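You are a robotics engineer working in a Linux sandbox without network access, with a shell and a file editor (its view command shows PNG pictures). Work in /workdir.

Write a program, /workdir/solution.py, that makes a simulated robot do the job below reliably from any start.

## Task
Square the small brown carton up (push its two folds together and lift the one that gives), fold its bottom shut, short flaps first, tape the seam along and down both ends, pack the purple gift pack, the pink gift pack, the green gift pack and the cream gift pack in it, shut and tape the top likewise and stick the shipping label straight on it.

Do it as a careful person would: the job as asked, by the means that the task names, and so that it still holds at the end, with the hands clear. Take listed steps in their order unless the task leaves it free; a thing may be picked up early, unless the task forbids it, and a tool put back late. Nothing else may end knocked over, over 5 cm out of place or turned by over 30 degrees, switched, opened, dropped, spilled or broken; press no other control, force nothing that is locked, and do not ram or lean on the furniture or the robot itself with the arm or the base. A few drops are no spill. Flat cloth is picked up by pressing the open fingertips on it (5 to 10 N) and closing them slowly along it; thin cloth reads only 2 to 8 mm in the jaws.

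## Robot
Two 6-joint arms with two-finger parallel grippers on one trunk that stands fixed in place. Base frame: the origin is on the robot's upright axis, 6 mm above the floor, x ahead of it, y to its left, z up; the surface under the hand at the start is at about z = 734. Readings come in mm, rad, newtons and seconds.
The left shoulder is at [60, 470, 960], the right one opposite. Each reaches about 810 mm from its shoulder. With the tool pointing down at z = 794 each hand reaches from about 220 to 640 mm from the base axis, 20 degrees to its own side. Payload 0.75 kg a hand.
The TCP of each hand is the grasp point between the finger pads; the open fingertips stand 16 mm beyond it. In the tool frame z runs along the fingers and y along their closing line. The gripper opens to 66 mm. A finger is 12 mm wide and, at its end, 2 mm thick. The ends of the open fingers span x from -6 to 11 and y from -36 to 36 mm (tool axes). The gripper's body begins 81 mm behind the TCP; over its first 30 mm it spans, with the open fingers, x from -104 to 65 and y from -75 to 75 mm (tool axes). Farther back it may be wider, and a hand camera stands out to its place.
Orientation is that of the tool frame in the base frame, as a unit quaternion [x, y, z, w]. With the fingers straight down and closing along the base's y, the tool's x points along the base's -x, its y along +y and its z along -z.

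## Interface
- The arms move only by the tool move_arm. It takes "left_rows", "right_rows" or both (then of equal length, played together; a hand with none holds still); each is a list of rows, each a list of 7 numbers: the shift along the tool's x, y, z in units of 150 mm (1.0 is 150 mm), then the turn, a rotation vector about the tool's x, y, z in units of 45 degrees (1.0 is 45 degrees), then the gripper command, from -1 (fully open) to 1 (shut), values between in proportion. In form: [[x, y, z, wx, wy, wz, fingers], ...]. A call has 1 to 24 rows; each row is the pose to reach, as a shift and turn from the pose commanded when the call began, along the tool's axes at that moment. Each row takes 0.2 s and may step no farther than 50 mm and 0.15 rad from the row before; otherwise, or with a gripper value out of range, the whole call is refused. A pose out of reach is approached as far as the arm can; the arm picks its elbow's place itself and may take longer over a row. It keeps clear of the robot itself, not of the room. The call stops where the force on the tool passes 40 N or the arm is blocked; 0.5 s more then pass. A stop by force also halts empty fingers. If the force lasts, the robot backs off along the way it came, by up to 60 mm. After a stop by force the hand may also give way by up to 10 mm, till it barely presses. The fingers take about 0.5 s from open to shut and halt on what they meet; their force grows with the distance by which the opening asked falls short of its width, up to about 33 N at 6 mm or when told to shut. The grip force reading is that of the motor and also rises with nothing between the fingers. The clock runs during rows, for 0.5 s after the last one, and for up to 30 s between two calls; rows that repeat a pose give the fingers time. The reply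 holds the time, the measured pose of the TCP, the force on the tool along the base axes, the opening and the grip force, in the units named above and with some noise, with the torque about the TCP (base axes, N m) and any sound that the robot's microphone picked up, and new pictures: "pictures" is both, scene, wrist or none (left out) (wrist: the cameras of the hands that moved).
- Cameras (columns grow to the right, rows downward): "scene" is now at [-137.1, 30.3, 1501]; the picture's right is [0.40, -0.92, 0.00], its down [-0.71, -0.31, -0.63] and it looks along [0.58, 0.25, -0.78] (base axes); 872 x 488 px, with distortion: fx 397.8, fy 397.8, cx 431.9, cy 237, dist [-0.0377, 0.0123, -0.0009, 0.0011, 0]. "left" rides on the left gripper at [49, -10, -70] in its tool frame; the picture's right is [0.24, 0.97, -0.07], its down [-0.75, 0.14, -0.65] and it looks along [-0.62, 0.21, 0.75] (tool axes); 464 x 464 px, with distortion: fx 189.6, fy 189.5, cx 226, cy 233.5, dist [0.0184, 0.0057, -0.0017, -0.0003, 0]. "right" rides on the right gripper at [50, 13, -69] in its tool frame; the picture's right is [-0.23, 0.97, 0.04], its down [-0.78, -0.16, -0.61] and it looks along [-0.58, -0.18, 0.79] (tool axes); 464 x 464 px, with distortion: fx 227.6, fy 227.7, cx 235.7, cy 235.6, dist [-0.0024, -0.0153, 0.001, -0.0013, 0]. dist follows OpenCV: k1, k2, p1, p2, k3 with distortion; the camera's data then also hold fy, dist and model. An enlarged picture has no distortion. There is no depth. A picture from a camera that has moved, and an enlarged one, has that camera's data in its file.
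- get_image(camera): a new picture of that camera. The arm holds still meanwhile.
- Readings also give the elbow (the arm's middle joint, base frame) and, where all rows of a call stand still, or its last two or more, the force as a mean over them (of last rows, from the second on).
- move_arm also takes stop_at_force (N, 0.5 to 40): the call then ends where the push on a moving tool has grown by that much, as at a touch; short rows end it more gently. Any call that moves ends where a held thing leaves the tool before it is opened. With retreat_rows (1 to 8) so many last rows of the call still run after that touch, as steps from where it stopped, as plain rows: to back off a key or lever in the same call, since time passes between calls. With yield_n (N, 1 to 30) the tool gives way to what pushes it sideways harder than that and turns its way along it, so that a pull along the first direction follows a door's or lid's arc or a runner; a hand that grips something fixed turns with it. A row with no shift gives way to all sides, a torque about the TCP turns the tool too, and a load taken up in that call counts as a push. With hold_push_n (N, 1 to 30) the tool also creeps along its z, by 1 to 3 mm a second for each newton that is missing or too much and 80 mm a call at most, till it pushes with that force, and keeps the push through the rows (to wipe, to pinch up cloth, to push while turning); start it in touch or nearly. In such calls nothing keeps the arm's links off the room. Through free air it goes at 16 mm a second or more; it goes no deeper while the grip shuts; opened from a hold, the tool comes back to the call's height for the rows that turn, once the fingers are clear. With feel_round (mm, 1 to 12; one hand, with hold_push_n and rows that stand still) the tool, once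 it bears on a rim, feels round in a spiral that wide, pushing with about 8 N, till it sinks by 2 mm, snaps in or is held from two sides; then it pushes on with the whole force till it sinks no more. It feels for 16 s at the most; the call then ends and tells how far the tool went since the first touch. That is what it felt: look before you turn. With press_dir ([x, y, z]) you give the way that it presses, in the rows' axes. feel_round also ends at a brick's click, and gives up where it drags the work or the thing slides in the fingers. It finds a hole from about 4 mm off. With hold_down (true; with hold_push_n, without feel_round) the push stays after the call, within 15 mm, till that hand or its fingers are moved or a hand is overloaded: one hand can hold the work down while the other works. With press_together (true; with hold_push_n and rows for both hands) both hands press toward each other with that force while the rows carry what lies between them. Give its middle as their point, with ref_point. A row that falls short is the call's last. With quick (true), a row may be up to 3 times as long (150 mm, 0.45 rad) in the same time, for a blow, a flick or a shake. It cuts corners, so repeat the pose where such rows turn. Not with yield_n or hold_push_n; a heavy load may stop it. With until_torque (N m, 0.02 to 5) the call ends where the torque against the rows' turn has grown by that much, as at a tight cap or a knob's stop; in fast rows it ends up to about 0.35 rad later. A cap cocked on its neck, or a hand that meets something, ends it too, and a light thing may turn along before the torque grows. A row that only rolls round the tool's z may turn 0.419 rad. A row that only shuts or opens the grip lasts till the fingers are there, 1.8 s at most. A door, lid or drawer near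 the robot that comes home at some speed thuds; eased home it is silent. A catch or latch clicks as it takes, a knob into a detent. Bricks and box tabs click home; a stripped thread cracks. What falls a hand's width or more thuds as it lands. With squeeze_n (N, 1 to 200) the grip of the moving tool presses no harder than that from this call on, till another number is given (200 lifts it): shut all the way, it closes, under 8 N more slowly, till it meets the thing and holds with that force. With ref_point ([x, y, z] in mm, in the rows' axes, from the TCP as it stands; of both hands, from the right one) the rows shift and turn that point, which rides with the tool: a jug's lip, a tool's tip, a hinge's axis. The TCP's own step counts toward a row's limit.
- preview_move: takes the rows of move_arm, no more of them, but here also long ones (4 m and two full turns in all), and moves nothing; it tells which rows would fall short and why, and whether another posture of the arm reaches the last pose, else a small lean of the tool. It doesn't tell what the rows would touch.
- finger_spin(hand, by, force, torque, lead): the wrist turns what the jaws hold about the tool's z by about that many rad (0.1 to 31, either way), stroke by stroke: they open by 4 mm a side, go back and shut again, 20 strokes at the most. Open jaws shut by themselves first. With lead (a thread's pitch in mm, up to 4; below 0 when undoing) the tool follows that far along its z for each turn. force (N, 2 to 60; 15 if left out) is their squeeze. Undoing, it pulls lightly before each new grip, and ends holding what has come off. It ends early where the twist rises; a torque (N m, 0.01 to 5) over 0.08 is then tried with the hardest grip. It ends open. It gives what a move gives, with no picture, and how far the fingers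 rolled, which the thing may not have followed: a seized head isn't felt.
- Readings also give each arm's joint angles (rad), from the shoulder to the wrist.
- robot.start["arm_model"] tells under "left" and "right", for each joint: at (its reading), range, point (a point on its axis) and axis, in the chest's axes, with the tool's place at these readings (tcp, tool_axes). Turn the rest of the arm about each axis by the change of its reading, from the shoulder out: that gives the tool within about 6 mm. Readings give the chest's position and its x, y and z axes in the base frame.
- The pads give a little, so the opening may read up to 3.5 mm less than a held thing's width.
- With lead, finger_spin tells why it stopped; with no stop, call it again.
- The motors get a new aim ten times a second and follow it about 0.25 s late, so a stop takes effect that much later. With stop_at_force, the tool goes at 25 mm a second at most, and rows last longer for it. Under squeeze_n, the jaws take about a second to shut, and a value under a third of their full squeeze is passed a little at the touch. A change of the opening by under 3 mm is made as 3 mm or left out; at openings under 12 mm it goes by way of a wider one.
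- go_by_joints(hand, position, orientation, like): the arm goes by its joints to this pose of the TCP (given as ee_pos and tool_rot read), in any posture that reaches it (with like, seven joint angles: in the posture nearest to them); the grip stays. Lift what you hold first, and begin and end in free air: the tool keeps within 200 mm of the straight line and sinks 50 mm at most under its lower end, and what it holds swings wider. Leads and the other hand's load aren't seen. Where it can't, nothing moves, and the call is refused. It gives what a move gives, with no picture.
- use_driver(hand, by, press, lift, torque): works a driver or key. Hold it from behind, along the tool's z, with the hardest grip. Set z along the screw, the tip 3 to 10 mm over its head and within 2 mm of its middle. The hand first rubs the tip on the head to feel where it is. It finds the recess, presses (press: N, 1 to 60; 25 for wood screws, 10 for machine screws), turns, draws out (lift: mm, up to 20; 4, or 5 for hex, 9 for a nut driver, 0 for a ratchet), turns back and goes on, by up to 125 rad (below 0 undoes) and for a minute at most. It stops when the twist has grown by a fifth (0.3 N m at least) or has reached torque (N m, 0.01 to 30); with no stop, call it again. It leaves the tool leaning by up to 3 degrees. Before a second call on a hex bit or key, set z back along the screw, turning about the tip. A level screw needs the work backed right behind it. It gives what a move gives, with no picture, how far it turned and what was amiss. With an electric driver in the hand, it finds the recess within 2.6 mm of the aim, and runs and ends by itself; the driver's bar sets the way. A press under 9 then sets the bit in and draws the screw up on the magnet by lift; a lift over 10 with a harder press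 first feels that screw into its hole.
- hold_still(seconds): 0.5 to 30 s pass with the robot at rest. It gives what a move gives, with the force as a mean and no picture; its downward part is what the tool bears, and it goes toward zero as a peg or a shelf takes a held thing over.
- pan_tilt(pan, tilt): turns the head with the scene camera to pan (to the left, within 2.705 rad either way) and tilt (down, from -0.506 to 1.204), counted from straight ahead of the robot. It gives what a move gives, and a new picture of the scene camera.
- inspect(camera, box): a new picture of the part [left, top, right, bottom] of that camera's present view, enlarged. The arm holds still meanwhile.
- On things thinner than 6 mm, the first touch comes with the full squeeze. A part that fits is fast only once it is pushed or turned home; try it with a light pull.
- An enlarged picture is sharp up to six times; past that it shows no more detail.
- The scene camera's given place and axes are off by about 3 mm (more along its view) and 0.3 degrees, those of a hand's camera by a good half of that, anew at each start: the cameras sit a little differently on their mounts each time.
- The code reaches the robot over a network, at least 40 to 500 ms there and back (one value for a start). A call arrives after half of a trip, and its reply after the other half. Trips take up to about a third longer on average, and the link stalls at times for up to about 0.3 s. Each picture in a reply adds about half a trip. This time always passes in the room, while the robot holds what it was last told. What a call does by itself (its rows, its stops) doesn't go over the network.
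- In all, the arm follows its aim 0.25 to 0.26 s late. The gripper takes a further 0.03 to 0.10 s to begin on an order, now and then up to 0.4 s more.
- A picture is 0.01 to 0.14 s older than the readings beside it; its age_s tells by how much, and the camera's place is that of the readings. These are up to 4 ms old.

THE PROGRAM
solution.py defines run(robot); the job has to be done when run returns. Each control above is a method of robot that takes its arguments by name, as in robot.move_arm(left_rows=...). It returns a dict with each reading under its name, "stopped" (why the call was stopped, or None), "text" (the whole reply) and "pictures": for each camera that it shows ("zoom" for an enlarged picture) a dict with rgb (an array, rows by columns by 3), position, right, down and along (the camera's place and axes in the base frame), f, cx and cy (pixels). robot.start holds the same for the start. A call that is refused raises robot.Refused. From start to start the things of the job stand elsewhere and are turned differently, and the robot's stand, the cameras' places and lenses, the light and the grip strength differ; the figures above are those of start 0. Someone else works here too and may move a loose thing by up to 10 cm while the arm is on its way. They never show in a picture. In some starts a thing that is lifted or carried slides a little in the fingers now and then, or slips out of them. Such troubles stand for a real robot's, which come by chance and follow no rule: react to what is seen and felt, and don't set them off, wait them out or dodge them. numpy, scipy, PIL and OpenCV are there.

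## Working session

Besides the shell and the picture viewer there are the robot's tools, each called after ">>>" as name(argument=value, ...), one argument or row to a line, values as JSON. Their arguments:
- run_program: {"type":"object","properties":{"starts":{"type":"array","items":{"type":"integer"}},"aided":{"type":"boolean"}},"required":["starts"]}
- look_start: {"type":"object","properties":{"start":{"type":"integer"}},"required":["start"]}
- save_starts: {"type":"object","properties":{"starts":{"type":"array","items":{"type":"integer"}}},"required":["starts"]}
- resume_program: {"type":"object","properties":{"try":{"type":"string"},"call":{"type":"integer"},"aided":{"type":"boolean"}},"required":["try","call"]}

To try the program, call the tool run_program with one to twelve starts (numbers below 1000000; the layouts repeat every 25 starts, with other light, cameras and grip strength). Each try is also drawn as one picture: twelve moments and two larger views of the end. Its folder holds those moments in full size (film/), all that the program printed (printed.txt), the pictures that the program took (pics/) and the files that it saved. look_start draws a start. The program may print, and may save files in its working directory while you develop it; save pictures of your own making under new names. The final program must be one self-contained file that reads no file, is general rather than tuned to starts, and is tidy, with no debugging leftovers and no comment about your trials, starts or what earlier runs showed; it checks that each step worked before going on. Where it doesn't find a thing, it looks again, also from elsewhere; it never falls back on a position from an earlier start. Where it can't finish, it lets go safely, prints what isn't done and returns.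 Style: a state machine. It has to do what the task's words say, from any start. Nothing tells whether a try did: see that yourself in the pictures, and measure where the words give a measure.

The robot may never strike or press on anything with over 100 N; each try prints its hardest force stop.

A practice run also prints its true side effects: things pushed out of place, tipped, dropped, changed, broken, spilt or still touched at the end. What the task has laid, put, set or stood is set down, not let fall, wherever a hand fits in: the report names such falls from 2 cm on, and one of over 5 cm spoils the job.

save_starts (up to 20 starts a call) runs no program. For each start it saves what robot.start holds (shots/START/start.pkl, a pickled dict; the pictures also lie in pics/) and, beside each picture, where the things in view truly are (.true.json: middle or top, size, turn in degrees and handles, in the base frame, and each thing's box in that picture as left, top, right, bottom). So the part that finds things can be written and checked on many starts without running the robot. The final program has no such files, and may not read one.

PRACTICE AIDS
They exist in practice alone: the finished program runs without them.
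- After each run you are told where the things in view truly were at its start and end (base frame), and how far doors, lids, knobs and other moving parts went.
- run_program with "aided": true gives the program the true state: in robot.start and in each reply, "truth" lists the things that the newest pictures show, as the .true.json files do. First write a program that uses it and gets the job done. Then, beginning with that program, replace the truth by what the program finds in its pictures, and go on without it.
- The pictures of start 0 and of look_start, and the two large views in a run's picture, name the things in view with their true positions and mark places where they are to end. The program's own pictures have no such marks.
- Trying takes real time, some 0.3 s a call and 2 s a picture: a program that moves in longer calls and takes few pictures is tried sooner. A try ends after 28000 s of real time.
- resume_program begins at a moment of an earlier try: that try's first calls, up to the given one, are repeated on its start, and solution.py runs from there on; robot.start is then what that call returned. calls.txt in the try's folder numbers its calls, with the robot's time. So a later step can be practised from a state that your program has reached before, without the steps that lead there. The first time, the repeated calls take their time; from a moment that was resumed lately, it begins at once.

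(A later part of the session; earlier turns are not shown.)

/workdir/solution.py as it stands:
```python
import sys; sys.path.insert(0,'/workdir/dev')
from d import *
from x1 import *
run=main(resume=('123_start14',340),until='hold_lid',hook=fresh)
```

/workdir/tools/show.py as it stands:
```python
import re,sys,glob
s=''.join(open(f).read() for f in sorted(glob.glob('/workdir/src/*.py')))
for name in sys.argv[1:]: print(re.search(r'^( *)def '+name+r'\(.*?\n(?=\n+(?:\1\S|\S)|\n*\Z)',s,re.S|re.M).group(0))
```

```bash
cd /workdir && ls && wc -l src/*.py && cp -r src old/src_127 && cat tools/go.sh && python3 tools/show.py free_pack find_tumbled_pack pack_gift measure_pack
```

```text
dev
old
pics
runs
shots
solution.py
src
start0
tools
v
   169 src/a_geometry.py
   292 src/b_arms.py
   192 src/c_vision.py
   125 src/d_things.py
   280 src/e_finding.py
   134 src/f_bench.py
   888 src/g_job.py
  2080 total
#!/bin/bash
# go.sh "main args" ["extra code"]
printf "import sys; sys.path.insert(0,'/workdir/dev')\nfrom d import *\n%s\nrun=main(%s)\n" "$2" "$1" > /workdir/solution.py
    def free_pack(self, colour):
        """Slide a pack that lies too far off, or too close to another, for a sound grasp, under the open fingertips."""
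        rig, bench, left = self.rig, self.bench, self.left
        top, shape = bench.packs[colour].top, bench.packs[colour].shape
        room = lattice([*shape, box((-20, 20), (-36, 36), (-12, -12))], 15)
        along, across, _ = top.inverse() @ left.shoulder
        away = math.hypot(max(0, abs(along) - 140), across)
        cramped = distances(top @ room, bench.neighbours(colour)).min() < 1
        if top.p[2] > bench.table + 42 or not (away > 600 or cramped):
            return
        near, deep = np.sign(across) * Y, np.interp(away, (250, 650), (7, 13))
        frames = [top.shifted(max(0, away - 560) * top.R @ near + by) for by in ((0, 0, 0), *grid(40, 100, 10))]
        by = bench.roomiest(frames[0], frames, room, colour).p - top.p
        hand = Pose.placing((10, 0, 16), -10 * near * (away > 600), aim(-Z * cos(30) - near * sin(30), x=near))
        rig.begin(left, [(top @ hand).shifted(35 * Z), top @ hand])
        hand = bench.still_there(left, shape, top) @ hand
        rig.move({left: [hand.shifted(20 * Z), hand.shifted(-deep * Z)]}, mm=5)
        rig.move({left: hand.shifted(by + (2 - deep) * Z)}, mm=6, onward=True)
        rig.move({left: left.pose.shifted(70 * Z)}, mm=12)
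        rig.park(left)
        bench.see_pack(colour)

def find_tumbled_pack(view, pack, table):
    """A pack that may lie on its side, or partly or wholly on another, and the share of its edges found."""
    sight = (view.frame.p - pack.top.p) / (view.frame.p - pack.top.p)[2]

    def refined(size, raised, aside, roll):
        top = pack.top.shifted(sight * (table + size[2] + raised - pack.top.p[2])) @ Pose(aside * Y, turn(X, roll))

        def build(numbers):
            return Pack(top @ Pose(numbers[:3], from_rotvec(np.radians(numbers[3:]))), size)

        free = 1.0 if raised else 0.05
        numbers, share = fit([view], lambda n: build(n).blocks(), np.zeros(6),
                             (15, 15, 8 * free, 10 * free, 8 * free, 10), (12, 9, 7, 4, 2, 1.2))
        return build(numbers), share - 0.08 * free

    poses = [(0, 0), (35, 0), *itertools.product((17,), (-20, 0, 20))]
    return max((refined(size, raised, aside, roll) for size in (pack.size, pack.size[[0, 2, 1]])
                for raised, roll in poses for aside in (-12, 0, 12)), key=lambda found: found[1])

    def pack_gift(self):
        """Take the next pack and lay it in the carton."""
        rig, bench, left = self.rig, self.bench, self.left
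        colour = next(c for c in self.SLOTS if c in bench.packs)
        along, pile, roll = self.SLOTS[colour]
        carton = bench.see_carton()
        grip = self.take_pack(colour)
        shape, (_, width, height) = bench.packs[colour].shape, bench.packs[colour].size

        def hand(y, z, tilt=0.0):
            return carton.frame @ Pose((0, y, z + width / 2 * sin(tilt)), turn(X, tilt)) @ grip

        rest = self.piles[pile] + height - 45
        above = hand(0.55 * along, height + 145).turned(carton.frame.R[:, 1], 15)
        rig.travel(left, left.postures(above)[0])
        self.check_unmoved()
        rig.move({left: hand(0.55 * along, height + 65)}, mm=20)
        expected = left.pose @ grip.inverse()
        seen, share = find_held([self.eyes.wrist(left).unprinted(expected.p)], shape, expected, grip.p, (6, 1, 4, 2, 10, 2))
        if share > 0.4:
            grip = Pose(seen.inverse() @ left.pose.p, grip.R)
        rig.move({left: [hand(0.55 * along, height + 65), hand(along, rest + 45, roll), hand(along, rest, roll)]}, mm=8)
        rig.settle({left: hand(along, rest, roll)}, 3)
        if left.width < width - 6:
            raise Trouble(f"the {colour} gift pack has slipped out")
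        left.held = []
        rig.fingers([left], max(OPEN, opening(left.width + 9)))
        rig.move({left: [hand(along, rest + 45, roll), hand(0.55 * along, height + 100)]}, mm=15)
        laid = carton.frame @ Pose((0, along, rest))
        share = slide([self.eyes.wrist(left).unprinted(laid.p)], shape, laid, (12, 7, 4, 3))[1]
        rig.move({left: above})
        rig.park(left)
        if share < 0.3 and bench.pack_in(self.eyes.scene(), colour):
            raise Trouble(f"the {colour} gift pack does not lie in the carton")
        del bench.packs[colour]
        self.piles[pile] += height
        self.tick(f"pack the {colour} gift pack")
        return self.pack_gift if bench.packs else self.fold_top_short_flaps

def measure_pack(view, pack, table):
    """The true place and size of a pack that lies flat on the table, and the share of its edges found."""
    def build(numbers):
        return Pack(level(*numbers[:2], table + numbers[5], numbers[2]), numbers[3:])

    numbers, share = fit([view], lambda n: replace(build(n), size=n[3:] - 2 * Z).blocks(),
                         (*pack.top.p[:2], pack.top.yaw, *pack.size), (15, 15, 10, 5, 2, 2), (10, 7, 4, 2, 1.2))
    return build(numbers), share
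```

```bash
cd /workdir && cat src/b_arms.py src/f_bench.py
```

```text
# ---------------------------------------------------------------- arms

class Trouble(Exception):
    """A step did not work."""


class Arm:
    """One arm: its kinematics, the zero errors and the lag of its joints, and its commanded pose."""

    UPPER, FORE, HAND, CROOK = 305.8, 300.0, 199.7, 0.1959
    LOW = vec(-3.05, -1.81, 0.22, -3.05, -1.83, -3.05)
    HIGH = vec(3.05, 1.22, 3.10, 3.05, 2.19, 3.05)
    LAG = vec(0.004, 0.001, 0.001, 0.004, 0.005, 0.004)
    SOFT = vec(0.0, 5.5, 3.0, 15.0, 10.0, 40.0) * 1e-6
    PARKED = vec(0, -0.45, 1.95, 0, 1.64, 0)
    BODY = [box((-35, 20), (-75, 75), (-105, -81)), box((20, 64), (-24, 24), (-105, -67)),
            box((-110, -35), (-22, 22), (-134, -92)), box((-30, 30), (-30, 30), (-228, -105))]
    BODY_POINTS = lattice(BODY)
    FINGER_EDGE = np.array([(13.7, 43.7, -4), (10.1, 33.6, 16), (0.3, 33.1, 16), (-16.3, 37.7, -30)])

    def __init__(self, side, reply):
        self.side = side
        sign = -1.0 if side == "left" else 1.0
        self.signs = vec(sign, 1, 1, sign, 1, sign)
        self.shoulder = vec(60, -470 * sign, 960)
        self.zero = np.zeros(6)
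        self.camera_offset = np.zeros(3)
        self.grip, self.load, self.held = OPEN, 0.0, []
        self.read(reply)
        self.command = self.goal = self.reading
        self.astray = False

    def read(self, reply):
        quaternion = reply[self.side + "_tool_rot"]
        self.reading = Pose(reply[self.side + "_ee_pos"], Rotation.from_quat(quaternion).as_matrix())
        self.motors = self.solve(self.reading, np.delete(reply[self.side + "_joint angles"], 2))
        self.force = np.array(reply[self.side + "_force"])
        self.width, self.squeeze = reply[self.side + "_width"], reply[self.side + "_finger_force"]

    @property
    def joints(self):
        return self.motors + self.zero

    @property
    def pose(self):
        return self.forward(self.joints)

    def chain(self, joints):
        """The frames of the upper arm, the forearm, the wrist and the tool."""
        q = joints * self.signs
        waist = from_rotvec(Z * q[0])
        upper = Pose(self.shoulder, waist @ from_rotvec(Y * (q[1] + self.CROOK)))
        fore = Pose(upper @ (0, 0, self.UPPER), waist @ from_rotvec(Y * (q[1] + q[2])) @ from_rotvec(Z * q[3]))
        wrist = fore @ Pose((0, 0, self.FORE), from_rotvec(Y * q[4]))
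        return upper, fore, wrist, wrist @ Pose((0, 0, self.HAND), from_rotvec(Z * q[5]))

    def forward(self, joints):
        return self.chain(joints)[-1]

    def finger_blocks(self):
        steps = (((-12, 18), 11, 14), ((-34, -12), 19, 34), ((-77, -34), 30, 54))
        inner = self.width / 2 + 1
        return moved(self.pose, [box((-x, x), (k * inner, k * (inner + y)), zs) for zs, x, y in steps for k in (1, -1)])

    def blocks(self):
        """Cuboids that hold the whole arm."""
        upper, fore, _, tool = self.chain(self.joints)
        half = self.width / 2
        hand = [box((-10, 18), (-half - 14, half + 14), (-8, 22)), box((-30, 30), (-half - 36, half + 36), (-81, -8))]
        hand += [solid * np.r_[1 + 6 / np.linalg.norm(solid[:, :3], axis=0), 1] for solid in self.BODY]
        return [*moved(upper, box((-55, 55), (-50, 50), (-130, 345))),
                *moved(fore, box((-42, 42), (-48, 48), (-40, 325))), *moved(tool, hand)]

    def points(self, width):
        """Points of the hand and of what it holds, in the tool's frame."""
        rims = ((0, 2, 16), (10, 2, 16), (-8, 12, -5), (14, 12, -5), (-17, 22, -30), (20, 22, -30), (0, 36, -60))
        fingers = [(x, side * (width / 2 + y), z) for x, y, z in rims for side in (1, -1)]
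        return np.concatenate([self.BODY_POINTS, fingers, *([lattice(self.held)] if self.held else [])])

    def droop(self, joints):
        """How far the joints sag under the arm's weight and its load, and how far friction holds them back."""
        upper, fore, wrist, tool = self.chain(joints)
        axes = np.array([Z, upper.R[:, 1], upper.R[:, 1], fore.R[:, 2], fore.R[:, 1], tool.R[:, 2]])
        origins = np.array([upper.p, upper.p, fore.p, wrist.p, wrist.p, wrist.p])

        def levers(point):
            return np.cross(axes, point - origins)[:, 2] * self.signs * self.SOFT

        own = (4.5 * levers(wrist.p) + 3.6 * levers(tool.p)) * vec(1, 1, 0.8, 0.2, 0.2, 0)
        held = self.load * levers(tool @ (-60, 0, 20))
        return 0.85 * own + held, self.LAG + 0.9 * np.abs(own) + 0.25 * np.abs(held)

    def postures(self, pose):
        """The joint angles for a pose, with the wrist bent either way."""
        w = pose.p - self.HAND * pose.R[:, 2] - self.shoulder
        a, b = self.UPPER, self.FORE
        bend = math.acos(np.clip((w @ w - a * a - b * b) / (2 * a * b), -1, 1))
        lean = math.atan2(math.hypot(w[0], w[1]), w[2]) - math.atan2(b * math.sin(bend), a + b * math.cos(bend))
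        base = [math.atan2(w[1], w[0]), lean - self.CROOK, bend + self.CROOK]
        M = (from_rotvec(Z * base[0]) @ from_rotvec(Y * (lean + bend))).T @ pose.R
        wrist = vec(math.atan2(M[1, 2], M[0, 2]), math.acos(np.clip(M[2, 2], -1, 1)), math.atan2(M[2, 1], -M[2, 0]))
        flipped = wrapped(vec(wrist[0] + math.pi, -wrist[1], wrist[2] + math.pi), 2 * math.pi)
        return [np.r_[base, q] * self.signs for q in (wrist, flipped)]

    def solve(self, pose, near):
        """The joint angles for a pose, in the posture nearest to `near`."""
        both = [near + wrapped(q - near, 2 * math.pi) for q in self.postures(pose)]
        return min(both, key=lambda q: np.abs(q - near).sum())

    def leeway(self, way, joints):
        """How far (rad) the joints stay from their ends, and the wrist from straight, on a way that begins so."""
        track = [joints]
        for pose in between({self: way}, 40.0, 0.15)[self]:
            track.append(self.solve(pose, track[-1]))
        track = np.array(track) - self.zero
        jerk = np.abs(np.diff(track, axis=0)).max(initial=0.0)
        bend = track[:, 2].min() + self.zero[2] - self.LOW[2] - 0.08
        return min((track - self.LOW).min(), (self.HIGH - track).min(), np.abs(track[:, 4]).min() - 0.15, 1.0 - jerk, bend)

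    def commands(self, poses, start=None):
        """Poses to command so that the lagging joints pass through the given ones."""
        q = self.solve(start or self.pose, self.joints)
        lead = self.solve(self.command, self.motors) + self.zero - q
        out = []
        for pose in poses:
            step = self.solve(pose, q) - q
            q = q + step
            sag, lag = self.droop(q)
            full = sag + np.sign(step) * lag
            lead = sag + (lead - sag) * np.exp(-np.abs(step).max() / 0.08)
            span = np.where((full - lead) * step > 0, 0.004, 0.05)
            lead = lead + (full - lead) * (1 - np.exp(-np.abs(step) / span))
            out.append(self.forward(q - self.zero + lead))
        return out

    def rows(self, commands, grips):
        back = self.command.inverse()
        steps = [back @ pose for pose in commands]
        return [[*(s.p / 150).tolist(), *(rotvec(s.R) / (math.pi / 4)).tolist(), float(g)] for s, g in zip(steps, grips)]

    def halted(self, on_line, commands):
        """Work out what is commanded after a stop."""
        self.command = self.reading
        if on_line and len(commands) > 1:
            along = commands[-1].p - commands[-2].p
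            part = (self.reading.p - commands[-1].p) @ along / max(along @ along, 1e-6)
            self.command = commands[-1].shifted(part * along)


def opening(width):
    """The gripper command for this many millimetres."""
    return 1 - width / 33


class Rig:
    """The robot's controls, in terms of poses in the base frame. `obstacles()` gives cuboids to keep clear of."""

    PLATFORM = box((-100, 178), (-800, 800), (780, 833))

    def __init__(self, robot, obstacles):
        self.robot, self.obstacles = robot, obstacles
        self.arms = self.left, self.right = Arm("left", robot.start), Arm("right", robot.start)
        self.heard = ""

    def call(self, name, **arguments):
        try:
            reply = getattr(self.robot, name)(**arguments)
        except self.robot.Refused as refusal:
            raise Trouble(f"the robot refused: {refusal}") from refusal
        if "left_ee_pos" in reply:
            for arm in self.arms:
                arm.read(reply)
        self.heard += "".join(re.findall("heard:.*", reply["text"]))
        return reply

    def move(self, ways, mm=35.0, rad=0.12, grip=None, onward=False, **options):
        """Move arms through their lists of poses, in step. True if a stop that was asked for ended it.

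        With `onward` a way begins at the last goal and not where the arm is, so a push is kept up."""
        ways = {arm: [arm.goal if onward else arm.pose, *(way if isinstance(way, list) else [way])] for arm, way in ways.items()}
        for arm, way in ways.items():
            arm.goal, arm.grip = way[-1], arm.grip if grip is None else grip
        return self.play({arm: arm.commands(track, ways[arm][0]) for arm, track in between(ways, mm, rad).items()}, **options)

    def play(self, commands, ease=None, **options):
        """Send commanded poses as rows, split so that no row and no call is too long. `ease` is the grip at the end."""
        tracks = between({arm: [arm.command, *poses] for arm, poses in commands.items()}, 45.0, 0.14)
        while any(tracks.values()):
            grips = {arm: np.linspace(arm.grip, arm.grip if ease is None else ease, len(track) + 1)[1:25]
                     for arm, track in tracks.items()}
            rows = {arm.side + "_rows": arm.rows(track[:24], grips[arm]) for arm, track in tracks.items()}
            reply = self.call("move_arm", **rows, **options)
            why = reply["stopped"] or "".join(re.findall(".*out of reach.*", reply["text"]))
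            done = int(next(iter(re.findall(r"row (\d+)", why)), 24))
            for arm in self.arms:
                sent = [arm.command, *tracks.get(arm, [])[:done]]
                arm.command, arm.grip = sent[-1], grips.get(arm, [arm.grip])[:done][-1]
                arm.astray |= f"{arm.side} hand out of reach" in reply["text"]
                if reply["stopped"]:
                    arm.halted("row's line" in why, sent)
            if "row's line" in why:
                return True
            if why and not ("left the tool" in why and not any(arm.held for arm in tracks)):
                raise Trouble(why.split(";")[0])
            tracks = {arm: track[done - bool(why):] for arm, track in tracks.items()}
        return False

    def settle(self, goals, within=1.5):
        """Correct what is left between the arms and their goals."""
        for _ in range(2):
            off = {arm: goal for arm, goal in goals.items() if arm.pose.gap(goal)[0] > within}
            if off:
                self.move(off)

    def fingers(self, arms, grip, **options):
        for arm in arms:
            arm.grip = grip
        self.play({arm: [arm.command] * 3 for arm in arms}, **options)

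    def touch(self, arm, by):
        """Go slowly until the tool meets something firm. True if it did."""
        return self.move({arm: arm.pose.shifted(by)}, mm=3.0, stop_at_force=10.0)

    def press(self, arm, newtons):
        """Lean down on what the hand touches."""
        for _ in range(6):
            missing = newtons - arm.force[2]
            if missing > 2:
                self.play({arm: [arm.command.shifted(-Z * min(8, missing / 1.3) * k / 3) for k in (1, 2, 3)]})

    def clearance(self, arm, poses, obstacles, width):
        """How far the hand stays from each obstacle on its way through the poses."""
        points = arm.points(width)
        return np.min([distances(pose @ points, obstacles) for pose in [poses[0], *between({arm: poses}, 30.0, 0.2)[arm]]], axis=0)

    def travel(self, arm, joints):
        """Go by the joints, on the shortest of a few routes that keeps clear of everything.

        Rows cannot steer a nearly straight wrist, so the arm swings across such stretches where it can."""
        start = arm.joints
        obstacles = [*self.obstacles(), *(self.right if arm is self.left else self.left).blocks()]

        def drawn_back(q, part):
            return np.r_[q[:3] + part * (arm.PARKED[:3] - q[:3]), q[3:]]

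        def room(route):
            return self.clearance(arm, [arm.forward(q) for q in route], obstacles, arm.width)

        wanted = np.minimum(np.minimum(room([start]), room([joints])) - 2, 30)
        routes = []
        for a, b in sorted(itertools.product((0, 0.3, 0.6, 1), repeat=2), key=sum):
            stops = [start, drawn_back(start, a), drawn_back(joints, b), joints]
            route = [q for p, r in zip(stops, stops[1:]) for q in np.linspace(p, r, math.ceil(np.abs(r - p).max() / 0.09) + 1)[1:]]
            routes.append(((room(route or [joints]) - wanted).min(), route))
            if routes[-1][0] >= 0:
                break
        for straight, leg in itertools.groupby(max(routes, key=lambda r: r[0])[1], lambda q: abs(q[4]) < 0.3):
            leg = list(leg)
            if straight:
                with contextlib.suppress(Trouble):
                    self.swing(arm, leg[-1])
                    continue
            self.play({arm: arm.commands([arm.forward(q) for q in leg])})
        if arm.astray or np.abs(arm.joints - joints).max() > 0.5:
            self.swing(arm, joints)

    def swing(self, arm, joints):
        """Let the robot take the arm into this posture; after that the commanded pose is known for sure."""
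        pose = arm.forward(joints - arm.zero)
        reply = self.call("go_by_joints", hand=arm.side, position=pose.p.tolist(),
                          orientation=Rotation.from_matrix(pose.R).as_quat().tolist(),
                          like=np.insert(joints - arm.zero, 2, 0.0).tolist())
        arm.command, arm.astray = arm.reading if reply["stopped"] else pose, False

    def begin(self, arm, *ways, ample=0.25):
        """Travel to the beginning of the way that suits the arm best, the earlier the better, and give that way.

        Leeway beyond `ample` counts for nothing."""
        options = [(way, q, arm.leeway(way, q), 0.003 * rank + 0.04 * ample * np.abs(q - arm.joints).sum())
                   for rank, way in enumerate(ways) for q in arm.postures(way[0])]
        options = [option for option in options if option[2] > 0]
        if not options:
            raise Trouble(f"the {arm.side} hand does not reach there")
        way, joints, _, _ = max(options, key=lambda option: min(option[2], ample) - option[3])
        self.travel(arm, joints)
        return way

    def park(self, *arms):
        for arm in arms:
            if arm.astray or np.abs(arm.joints - arm.PARKED).max() > 0.1:
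                self.travel(arm, arm.PARKED)


class Bench:
    """What is known of the bench and the things on it. The see_ methods bring it up to date."""

    USUAL_HEIGHT = 738.0
    SIDE_WALL = box((-400, 1000), (600, 700), (600, 1700))

    def __init__(self, eyes):
        self.eyes = eyes
        self.table, self.gape = self.USUAL_HEIGHT, 2.0
        self.white = self.base = self.carton = self.gun = self.label = None
        self.packs, self.pack_size = {}, Pack.SIZE

    def pack_blocks(self, but=None):
        return [solid for colour, pack in self.packs.items() if colour != but for solid in pack.blocks()]

    def neighbours(self, pack=None):
        """Cuboids for all that stands round the carton, or round the pack of that colour."""
        blocks = [Rig.PLATFORM, self.SIDE_WALL, *self.pack_blocks(but=pack), *(self.carton.blocks() if pack else [])]
        if self.gun:
            blocks += moved(self.gun, Gun.BULK)
        if self.label:
            back_row = box((self.label.p[0] + 130, 1200), (-900, 900), (600, self.table + 330))
            blocks += [*moved(self.label, Label.FEEDER), back_row]
        return blocks

    def obstacles(self):
        top = box((100, 1000), (-900, 900), (600, self.table))
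        return [top, *self.neighbours(), *(self.carton.blocks() if self.carton else [])]

    def roomiest(self, liked, frames, points, pack=None, ample=12):
        """Of the frames, the one nearest to `liked` that keeps these points of it clear of the neighbours."""
        neighbours = self.neighbours(pack)

        def merit(frame):
            room = distances(frame @ points, neighbours).min()
            return min(ample, room) - vec(*frame.gap(liked)) @ (0.1, 20)

        return max(frames, key=merit)

    def see_all(self, measure_table=False):
        self.see_flat_carton(measure_table)
        self.pack_size = np.median([self.see_pack(colour).size for colour in Pack.TONES], axis=0)
        self.see_gun()
        self.see_label()

    def see_flat_carton(self, measure_table=False):
        def finder(view):
            places = grid(180, 240, 10) + (420, 90, self.table)
            for _ in range(4):
                base = find_flat_carton(view, self.white, places)[1]
                base, share = slide([self.eyes.close(moved(base, shape), 25)], shape, base, (10, 7, 4, 2, 1.2), 10 if measure_table else 0.1)
                if share > 0.43:
                    return base
                places = places[np.linalg.norm(places - base.p, axis=1) > 40]
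            return None

        shape = Carton.lying(Pose(), self.gape).blocks()
        self.base = self.eyes.seek("flat carton", finder)
        self.carton, self.table = Carton.lying(self.base, self.gape), self.base.p[2]

    def see_lying_carton(self):
        for reach in (50, 130):
            view = self.eyes.close(Carton.lying(self.base, 25).blocks(), reach)
            base, corner, share = find_lying_carton([view], self.base, reach)
            if share > 0.4:
                self.base, self.gape, self.carton = base, corner, Carton.lying(base, corner)
                return
        self.see_flat_carton()

    def see_carton(self, guess=None, loose=(), reach=24):
        guess = guess or self.carton
        carton, share = find_carton([self.eyes.close(guess.blocks(), reach)], guess, reach, loose)
        if share < 0.5:
            farther = find_carton([self.eyes.close(guess.blocks(), 120)], guess, 120, loose)
            carton, share = max((carton, share), farther, key=lambda found: found[1])
        if share < 0.4:
            raise Trouble("the carton does not look as it should")
        self.carton = carton
        return carton

    def see_one_of(self, *guesses):
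        """Find the carton, which may be in any of these shapes; each comes with the flaps that may stand otherwise."""
        for reach in (24, 120):
            view = self.eyes.close([solid for guess, _ in guesses for solid in guess.blocks()], reach)
            carton, share = max((find_carton([view], guess, reach, loose) for guess, loose in guesses), key=lambda found: found[1])
            if share > 0.5:
                break
        return self.see_carton(carton)

    def pack_in(self, view, colour):
        """The pack as it lies on the bench, or None. Most likely it lies flat, print up; if it looks too long, it lies higher."""
        places = grid(290, 420, 6) + (490, 230, self.table + self.pack_size[2])
        found = [(None, 0.4)]
        for printed, refine in ((True, measure_pack), (False, find_tumbled_pack)):
            score, top = find_pack(view.behind(self.carton.blocks()), self.white + Pack.TONES[colour], self.pack_size, places, printed)
            if score > 0.1:
                pack = Pack(top, self.pack_size)
                pack, share = refine(self.eyes.close(pack.blocks()).behind(self.carton.blocks()).unprinted(top.p), pack, self.table)
                if self.pack_size is Pack.SIZE or pack.size[0] < 1.03 * self.pack_size[0]:
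                    found.append((pack, share))
            if found[-1][1] > 0.6:
                break
        return max(found, key=lambda f: f[1])[0]

    def see_pack(self, colour):
        self.packs[colour] = self.eyes.seek(f"{colour} gift pack", lambda view: self.pack_in(view, colour))
        return self.packs[colour]

    def see_gun(self):
        def finder(view):
            score, gun = find_gun(view, grid(250, 300, 6) + (480, -330, self.table + Gun.HEIGHT))
            gun, share = slide([self.eyes.close(moved(gun, Gun.BULK))], Gun.SHAPE, gun, (12, 7, 4, 2, 1.2))
            return gun if score > 0.15 and share > 0.45 else None

        self.gun = self.eyes.seek("tape gun", finder)

    def see_label(self):
        def finder(view):
            score, label = find_label(view, grid(200, 300, 7) + (630, -200, self.table + Label.HEIGHT))
            label, share = slide([self.eyes.close(moved(label, Label.EDGE))], Label.EDGE, label)
            return label if score > 0.3 and share > 0.5 else None

        self.label = self.eyes.seek("shipping label", finder)

    def still_there(self, arm, shape, frame, rise=0.01):
        """Where the hand's own camera sees a thing that should lie at `frame`."""
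        view = self.eyes.wrist(arm).unprinted(frame.p)
        tries = [(*slide([view], shape, frame @ Pose(by), (14, 10, 7, 4, 2, 2), rise), 0.14 * by.any()) for by in grid(40, 20, 20)]
        found, share, _ = max(tries, key=lambda t: t[1] - t[2])
        if share < 0.4 or found.gap(frame)[0] > 25:
            raise Trouble("a thing is no longer where it was")
        return found
```

```bash
cd /workdir && python3 tools/show.py take_pack move_aside clear_packs pack_grips; grep -n "def " src/g_job.py
```

```text
    def take_pack(self, colour):
        """Lift a pack off the bench; gives the hand in the pack's frame."""
        rig, bench, left = self.rig, self.bench, self.left
        bench.see_pack(colour)
        rig.fingers([left], OPEN)
        self.free_pack(colour)
        pack = bench.packs[colour]
        _, width, height = pack.size
        rig.begin(left, self.pack_grasp(pack.top, height)[1])
        top = bench.still_there(left, pack.shape, pack.top, rise=0.01 + abs(pack.top.p[2] - height - bench.table) / 3)
        bench.packs[colour] = replace(pack, top=top)
        grip, self.way_back = self.pack_grasp(top, height)
        rig.move({left: self.way_back}, mm=8)
        rig.fingers([left], SHUT, squeeze_n=14)
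        if not width - 6 < left.width < width + 12:
            raise Trouble(f"the {colour} gift pack is not between the fingers")
        left.held = moved(grip.inverse(), pack.shape)
        rig.move({left: self.way_back[0].shifted(20 * unit(left.shoulder - left.pose.p))}, mm=10)
        return grip

    def move_aside(self, colour):
        bench = self.bench
        self.take_pack(colour)
        pack = bench.packs[colour]
        way = [pack.top.inverse() @ pose for pose in self.way_back]
        room = np.concatenate([lattice(pack.shape), way[-1] @ self.left.points(66)])
        liked = level(400, 440, bench.table + pack.size[2], pack.top.yaw + wrapped(90 - pack.top.yaw, 180))
        there = bench.roomiest(liked, [liked.shifted(by) for by in grid(150, 70, 10)], room, colour, ample=25)
        self.way_back = [there @ pose for pose in way]
        bench.packs[colour] = replace(pack, top=there)
        self.let_go()
        if bench.see_pack(colour).top.gap(there)[0] > 30:
            raise Trouble(f"the {colour} gift pack did not get out of the way")

    def clear_packs(self):
        """Move aside any pack that would cramp the work on the carton, or lie out of sight behind it."""
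        bench = self.bench
        bench.see_all()
        upright = Carton(level(*self.UPRIGHT[:2], bench.table + Carton.LID, self.UPRIGHT[2]), upper=(0, 0, -28, -28)).blocks()
        for colour in sorted(bench.packs, key=lambda c: bench.packs[c].top.p[1]):
            pack = bench.packs[colour].blocks()
            cramping = distances(self.opening_place() @ self.OPENING_ROOM, pack).min() < 6 or distances(lattice(pack), upright).min() < 90
            if cramping or self.eyes.wide.sees(lattice(pack), upright).mean() < 0.6:
                self.move_aside(colour)
        return self.place_carton

14:    def __init__(self, robot):
27:    def run(self):
33:    def step(self):
44:    def let_go(self):
65:    def setbacks(self, *states):
69:    def obstacles(self):
72:    def station(self, place):
77:    def both(self, pose, *steps):
81:    def look(self, arm, camera, target):
89:    def drag(self, frame, there, middle, spread, check):
93:        def way(side, nearer):
108:    def slide_carton(self, place):
118:    def check_unmoved(self, slack=4):
123:    def check_pinch(self, *arms):
129:    def survey(self):
139:    def calibrate_arms(self):
169:    def clear_packs(self):
181:    def move_aside(self, colour):
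195:    def opening_place(self, allowed=lambda frame: True):
203:    def place_carton(self):
219:    def check_flat_carton(self):
225:    def open_carton(self):
231:        def tip(side, at, lean):
234:        def beside(side, height):
237:        def edge():
273:    def check_opened(self):
281:    def stand_carton(self):
290:        def fork(at, slope, deep, over=0):
294:        def sheet(roll, slope, lift):
317:    def check_standing(self):
323:    def square_carton(self):
349:    def fold_bottom_short_flaps(self):
354:        def pad(side, fold, width=4.0, out=None):
374:    def carry(self, place):
378:        def pinch(part, out, facing, lean):
395:    def turn_carton(self):
406:    def fold_bottom_long_flaps(self):
425:    def fold_top_short_flaps(self):
433:        def pad(side, fold, out=None):
456:    def fold_top_long_flap(self):
473:    def hold_lid(self):
497:    def gun_way(self, gun):
512:    def grasp_gun(self):
529:    def take_gun(self):
546:    def gun_hand(self, x, y, z, slope, twist=0.0):
553:    def roll(self, *steps, mm=4.0, onward=True):
560:    def roller_height(self, hand):
563:    def lay_tape(self):
598:    def lay_gun_down(self):
608:    def put_gun_back(self):
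614:    def check_gun_back(self):
623:    def check_tape(self):
646:    def flip_carton(self):
653:        def tip(side, out, lift, roll, frame=carton.frame):
672:    def check_flipped(self):
681:    def spread_flaps(self):
704:    def pack_grasp(self, top, height):
721:    def free_pack(self, colour):
743:    def take_pack(self, colour):
763:    def pack_gift(self):
772:        def hand(y, z, tilt=0.0):
802:    def lay_back(self, arm):
809:    def clear_feeder(self):
814:    def take_label(self):
820:        def way(label, slope, grip):
844:    def stick_label(self):
849:        def hand(slope, lift=0.0, back=0.0):
853:        def finger(x, lift):
870:    def check_label(self):
882:    def tick(self, item):
887:def run(robot):Traceback (most recent call last):
  File "/workdir/tools/show.py", line 3, in <module>
    for name in sys.argv[1:]: print(re.search(r'^( *)def '+name+r'\(.*?\n(?=\n+(?:\1\S|\S)|\n*\Z)',s,re.S|re.M).group(0))
                                    ^^^^^^^^^^^^^^^^^^^^^^^^^^^^^^^^^^^^^^^^^^^^^^^^^^^^^^^^^^^^^^^^^^^^^^^^^^^^^^^^^
AttributeError: 'NoneType' object has no attribute 'group'
```

```bash
cd /workdir && sed -n 1,168p src/g_job.py; python3 tools/show.py pack_grasp
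```

```text
# ---------------------------------------------------------------- the job

class Job:
    """The state machine. A state does one step, checks it and gives the next state."""

    OPENING, SQUARING, BOTTOM_UP, UPRIGHT, LABELLING = (380, 90), (380, 10, 0), (395, -25, 65), (384, 14, 65), (384, 85, 100)
    SHEET = lattice(loop([(137, 122, 5), (137, -292, 5), (-137, -292, 5), (-137, 122, 5)]))
    OPENING_ROOM = np.concatenate([SHEET, lattice([box((-25, 15), (130, 175), (35, 35)), box((-30, 20), (-358, -300), (55, 55))])])
    LABEL_PLACE = Pose((0, -40, 0))
    SLOTS = {"purple": (52, 0, 13), "pink": (-8, 1, 8), "green": (61, 0, 15), "cream": (1, 1, 8)}
    TRIES = 5

    def __init__(self, robot):
        self.rig = Rig(robot, self.obstacles)
        self.eyes = Eyes(self.rig)
        self.bench = Bench(self.eyes)
        self.left, self.right = self.rig.arms
        self.sides = ((self.left, 1), (self.right, -1))
        self.gun_home = self.gun_grip = self.label_grip = self.way_back = None
        self.push_height, self.gun_sag, self.piles = 8.0, 0.0, [0.0, 0.0]
        self.to_do = ["square the carton up", "shut and tape its bottom", *(f"pack the {c} gift pack" for c in self.SLOTS),
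                      "shut and tape its top", "stick the label on"]
        self.state = self.again = self.survey
        self.failures = collections.Counter()

    def run(self):
        while self.state:
            self.step()
        if self.to_do:
            print("Not done: " + "; ".join(self.to_do) + ".")

    def step(self):
        """Run one state. After trouble, let go and take the job up at `self.again`."""
        state = self.again = self.state
        try:
            self.state = state()
        except (Trouble, ArithmeticError, LookupError, ValueError, cv2.error) as trouble:
            print(f"{state.__name__}: {trouble}")
            self.failures[state.__name__, len(self.to_do)] += 1
            self.state = self.again if max(self.failures.values()) < self.TRIES else None
            self.let_go()

    def let_go(self):
        """Put back what the hands hold and draw them back, but for a hand that the next state needs as it is."""
        rig = self.rig
        busy = {self.take_gun: self.left, self.stick_label: self.right}.get(self.state)
        for arm in (arm for arm in (self.right, self.left) if arm is not busy):
            try:
                if arm.held and (arm.width > 15 or self.label_grip):
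                    self.lay_gun_down() if arm.load else self.lay_back(arm)
                arm.held, arm.load = [], 0.0
                if arm.width > 0.8 or self.label_grip:
                    rig.fingers([arm], max(OPEN, opening(arm.width + 25)), squeeze_n=200)
                if arm.pose.p[2] < self.bench.table + 300:
                    rig.move({arm: arm.pose.shifted(25 * Z - 50 * arm.pose.R[:, 2])}, mm=10)
                rig.park(arm)
            except Trouble as trouble:
                print(f"letting go: {trouble}")
                self.failures["let_go", len(self.to_do)] += 1
                if max(self.failures.values()) < self.TRIES:
                    return self.let_go()
                self.state = None

    def setbacks(self, *states):
        """How often these states have failed since something was last ticked off."""
        return sum(self.failures[state.__name__, len(self.to_do)] for state in states)

    def obstacles(self):
        return self.bench.obstacles()

    def station(self, place):
        """The carton as it is, moved to a place of work."""
        carton = self.bench.carton
        return replace(carton, frame=level(*place[:2], carton.frame.p[2], place[2]))

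    def both(self, pose, *steps):
        """Ways for both hands, from a function of the hand's side (1 is left) and a step's numbers."""
        return {arm: [pose(side, *step) for step in steps] for arm, side in self.sides}

    def look(self, arm, camera, target):
        """A view of a target by a hand's camera, from a given place."""
        poses = [Pose.placing((50, 0, -70), camera, aim(target - camera, x=Z) @ turn(Z, roll) @ turn(Y, tilt))
                 for tilt in (8, 20, 35, 50) for roll in range(0, 360, 45)]
        self.rig.fingers([arm], OPEN)
        self.rig.begin(arm, *([pose] for pose in poses if self.rig.clearance(arm, [pose], self.obstacles(), arm.width).min() > 25))
        return self.eyes.wrist(arm)

    def drag(self, frame, there, middle, spread, check):
        """Slide the carton from one frame to another, under two fingertips on either side of its point `middle`."""
        rig = self.rig

        def way(side, nearer):
            axes = aim(-Z * cos(10) - side * Y * sin(10), x=-X)
            return [frame.toward(there, part) @ Pose.placing(TIP, middle + vec(-nearer, side * spread, height), axes)
                    for part, height in ((0, 60), (0, 15), (0, -12), (0.5, -12), (1, -12), (1, 60))]

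        rig.fingers(rig.arms, SHUT)
        ways = {arm: rig.begin(arm, *(way(side, nearer) for nearer in (0, 30, 60, 85)), ample=0.04) for arm, side in self.sides}
        check()
        rig.move({arm: way[1] for arm, way in ways.items()})
        rig.move({arm: way[2] for arm, way in ways.items()}, mm=4)
        rig.move({arm: way[3:-1] for arm, way in ways.items()}, mm=7, onward=True)
        lag = np.mean([arm.goal.p - arm.pose.p for arm in rig.arms], axis=0) * (X + Y)
        rig.move({arm: arm.goal.shifted(lag) for arm in rig.arms}, mm=7, onward=True)
        rig.move({arm: way[-1] for arm, way in ways.items()})

    def slide_carton(self, place):
        """Slide the shut carton to a place of work, unless it is there."""
        carton, there = self.bench.see_carton(), self.station(place)
        if vec(*carton.frame.gap(there.frame)) @ (1, 150) > 45:
            self.drag(carton.seam, there.seam, (0, 0, 0), 72, self.check_unmoved)
            self.bench.carton = there
            self.rig.park(self.left, self.right)
            if vec(*self.bench.see_carton().frame.gap(there.frame)) @ (1, 100) > 50:
                raise Trouble("the carton did not slide with the hands")

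    def check_unmoved(self, slack=4):
        before = self.bench.carton.frame
        if self.bench.see_carton().frame.gap(before)[0] > slack:
            raise Trouble("the carton has been moved")

    def check_pinch(self, *arms):
        if not all(1 < arm.width < 5 for arm in arms):
            raise Trouble("a flap is not between the fingers")

    # ------------------------------------------------------------ getting ready

    def survey(self):
        bench = self.bench
        for arm in self.rig.arms:
            self.rig.move({arm: arm.pose.shifted(Z * max(0.0, 950 - arm.pose.p[2]))}, grip=OPEN)
            self.rig.park(arm)
        bench.table = bench.USUAL_HEIGHT
        bench.white = white_tone(self.eyes.scene(Eyes.AHEAD), bench.table)
        bench.see_all(measure_table=True)
        return self.calibrate_arms

    def calibrate_arms(self):
        """Each hand looks at the things from four sides, which tells where it truly is."""
        rig, bench = self.rig, self.bench
        self.again = self.survey
        shots = []
        for arm, side in ((self.left, 1), (self.right, -1)):
            own = []
            for bearing, slant, roll in ((60, 35, 180), (100, 35, 90), (75, 45, 0), (35, 35, -80)):
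                ahead = turn(Z, -side * bearing)[:, 0]
                axes = aim(ahead * sin(slant) - Z * cos(slant), x=ahead) @ turn(Z, side * roll)
                camera = bench.carton.frame.p - 370 * axes[:, 2]
                rig.begin(arm, *([Pose.placing((50, 0, -70), camera + back * unit(arm.shoulder - camera), axes @ turn(Y, 25))]
                                 for back in (0, 50, 100, -50)))
                own.append((arm.motors, rig.call("get_image", camera=arm.side)["pictures"][arm.side], arm.finger_blocks()))
            rig.park(arm)
            arm.camera_offset = camera_offset(arm, [View(picture, arm.forward(q).inverse()) for q, picture, _ in own])
            shots += [(arm, q, View(picture, Pose(arm.forward(q).R @ arm.camera_offset), fingers)) for q, picture, fingers in own]
        things = [*bench.carton.blocks(), *bench.pack_blocks(), *moved(bench.gun, Gun.SHAPE),
                  *moved(bench.label, [*Label.EDGE, Label.FEEDER])]
        zeros, shift, share = calibrate(shots, things)
        before = bench.base
        bench.see_flat_carton()
        if share < 0.5 - 0.03 * sum(self.failures.values()) or bench.base.gap(before)[0] > 3:
            raise Trouble("the hands' pictures do not agree with the scene")
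        for arm, zero in zeros.items():
            arm.zero = zero
        bench.base, self.eyes.shift = bench.base.shifted(shift), shift
        bench.table += shift[2]
        return self.clear_packs

    def pack_grasp(self, top, height):
        """The best way to take a pack: the hand in the pack's frame, and its way down."""
        bench, left = self.bench, self.left
        near = [Rig.PLATFORM, *bench.carton.blocks()]
        options = []
        for frame in (f for f in (top, top @ level(0, 0, 0, 180)) if f.R[1, 0] > -0.3):
            for lean, roll in itertools.product(range(12, 43, 6), range(-21, 28, 3)):
                grip = Pose.placing(TIP, (-14, 0, 9 - height), aim(-Z * cos(lean) - X * sin(lean), x=X))
                hand = (frame @ grip).turned(frame.R[:, 0], -roll, frame @ grip @ TIP)
                hand = hand.shifted(Z * max(0, 33 * abs(sin(roll)) - 6) - frame.R[:, 1] * roll / 9)
                stretch = np.linalg.norm(hand @ (0, 0, -left.HAND) + 50 * Z - left.shoulder)
                room = self.rig.clearance(left, [hand, hand.shifted(50 * Z)], near, 66).min()
                liked = np.interp(top.p[0], (480, 560), (0, 6))
                cost = abs(roll - liked) + lean / 2 + 3 * max(0, 12 - room) + 5 * max(0, stretch - 592)
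                options.append((cost, grip, [hand.shifted(50 * Z), hand]))
        return min(options, key=lambda option: option[0])[1:]
```

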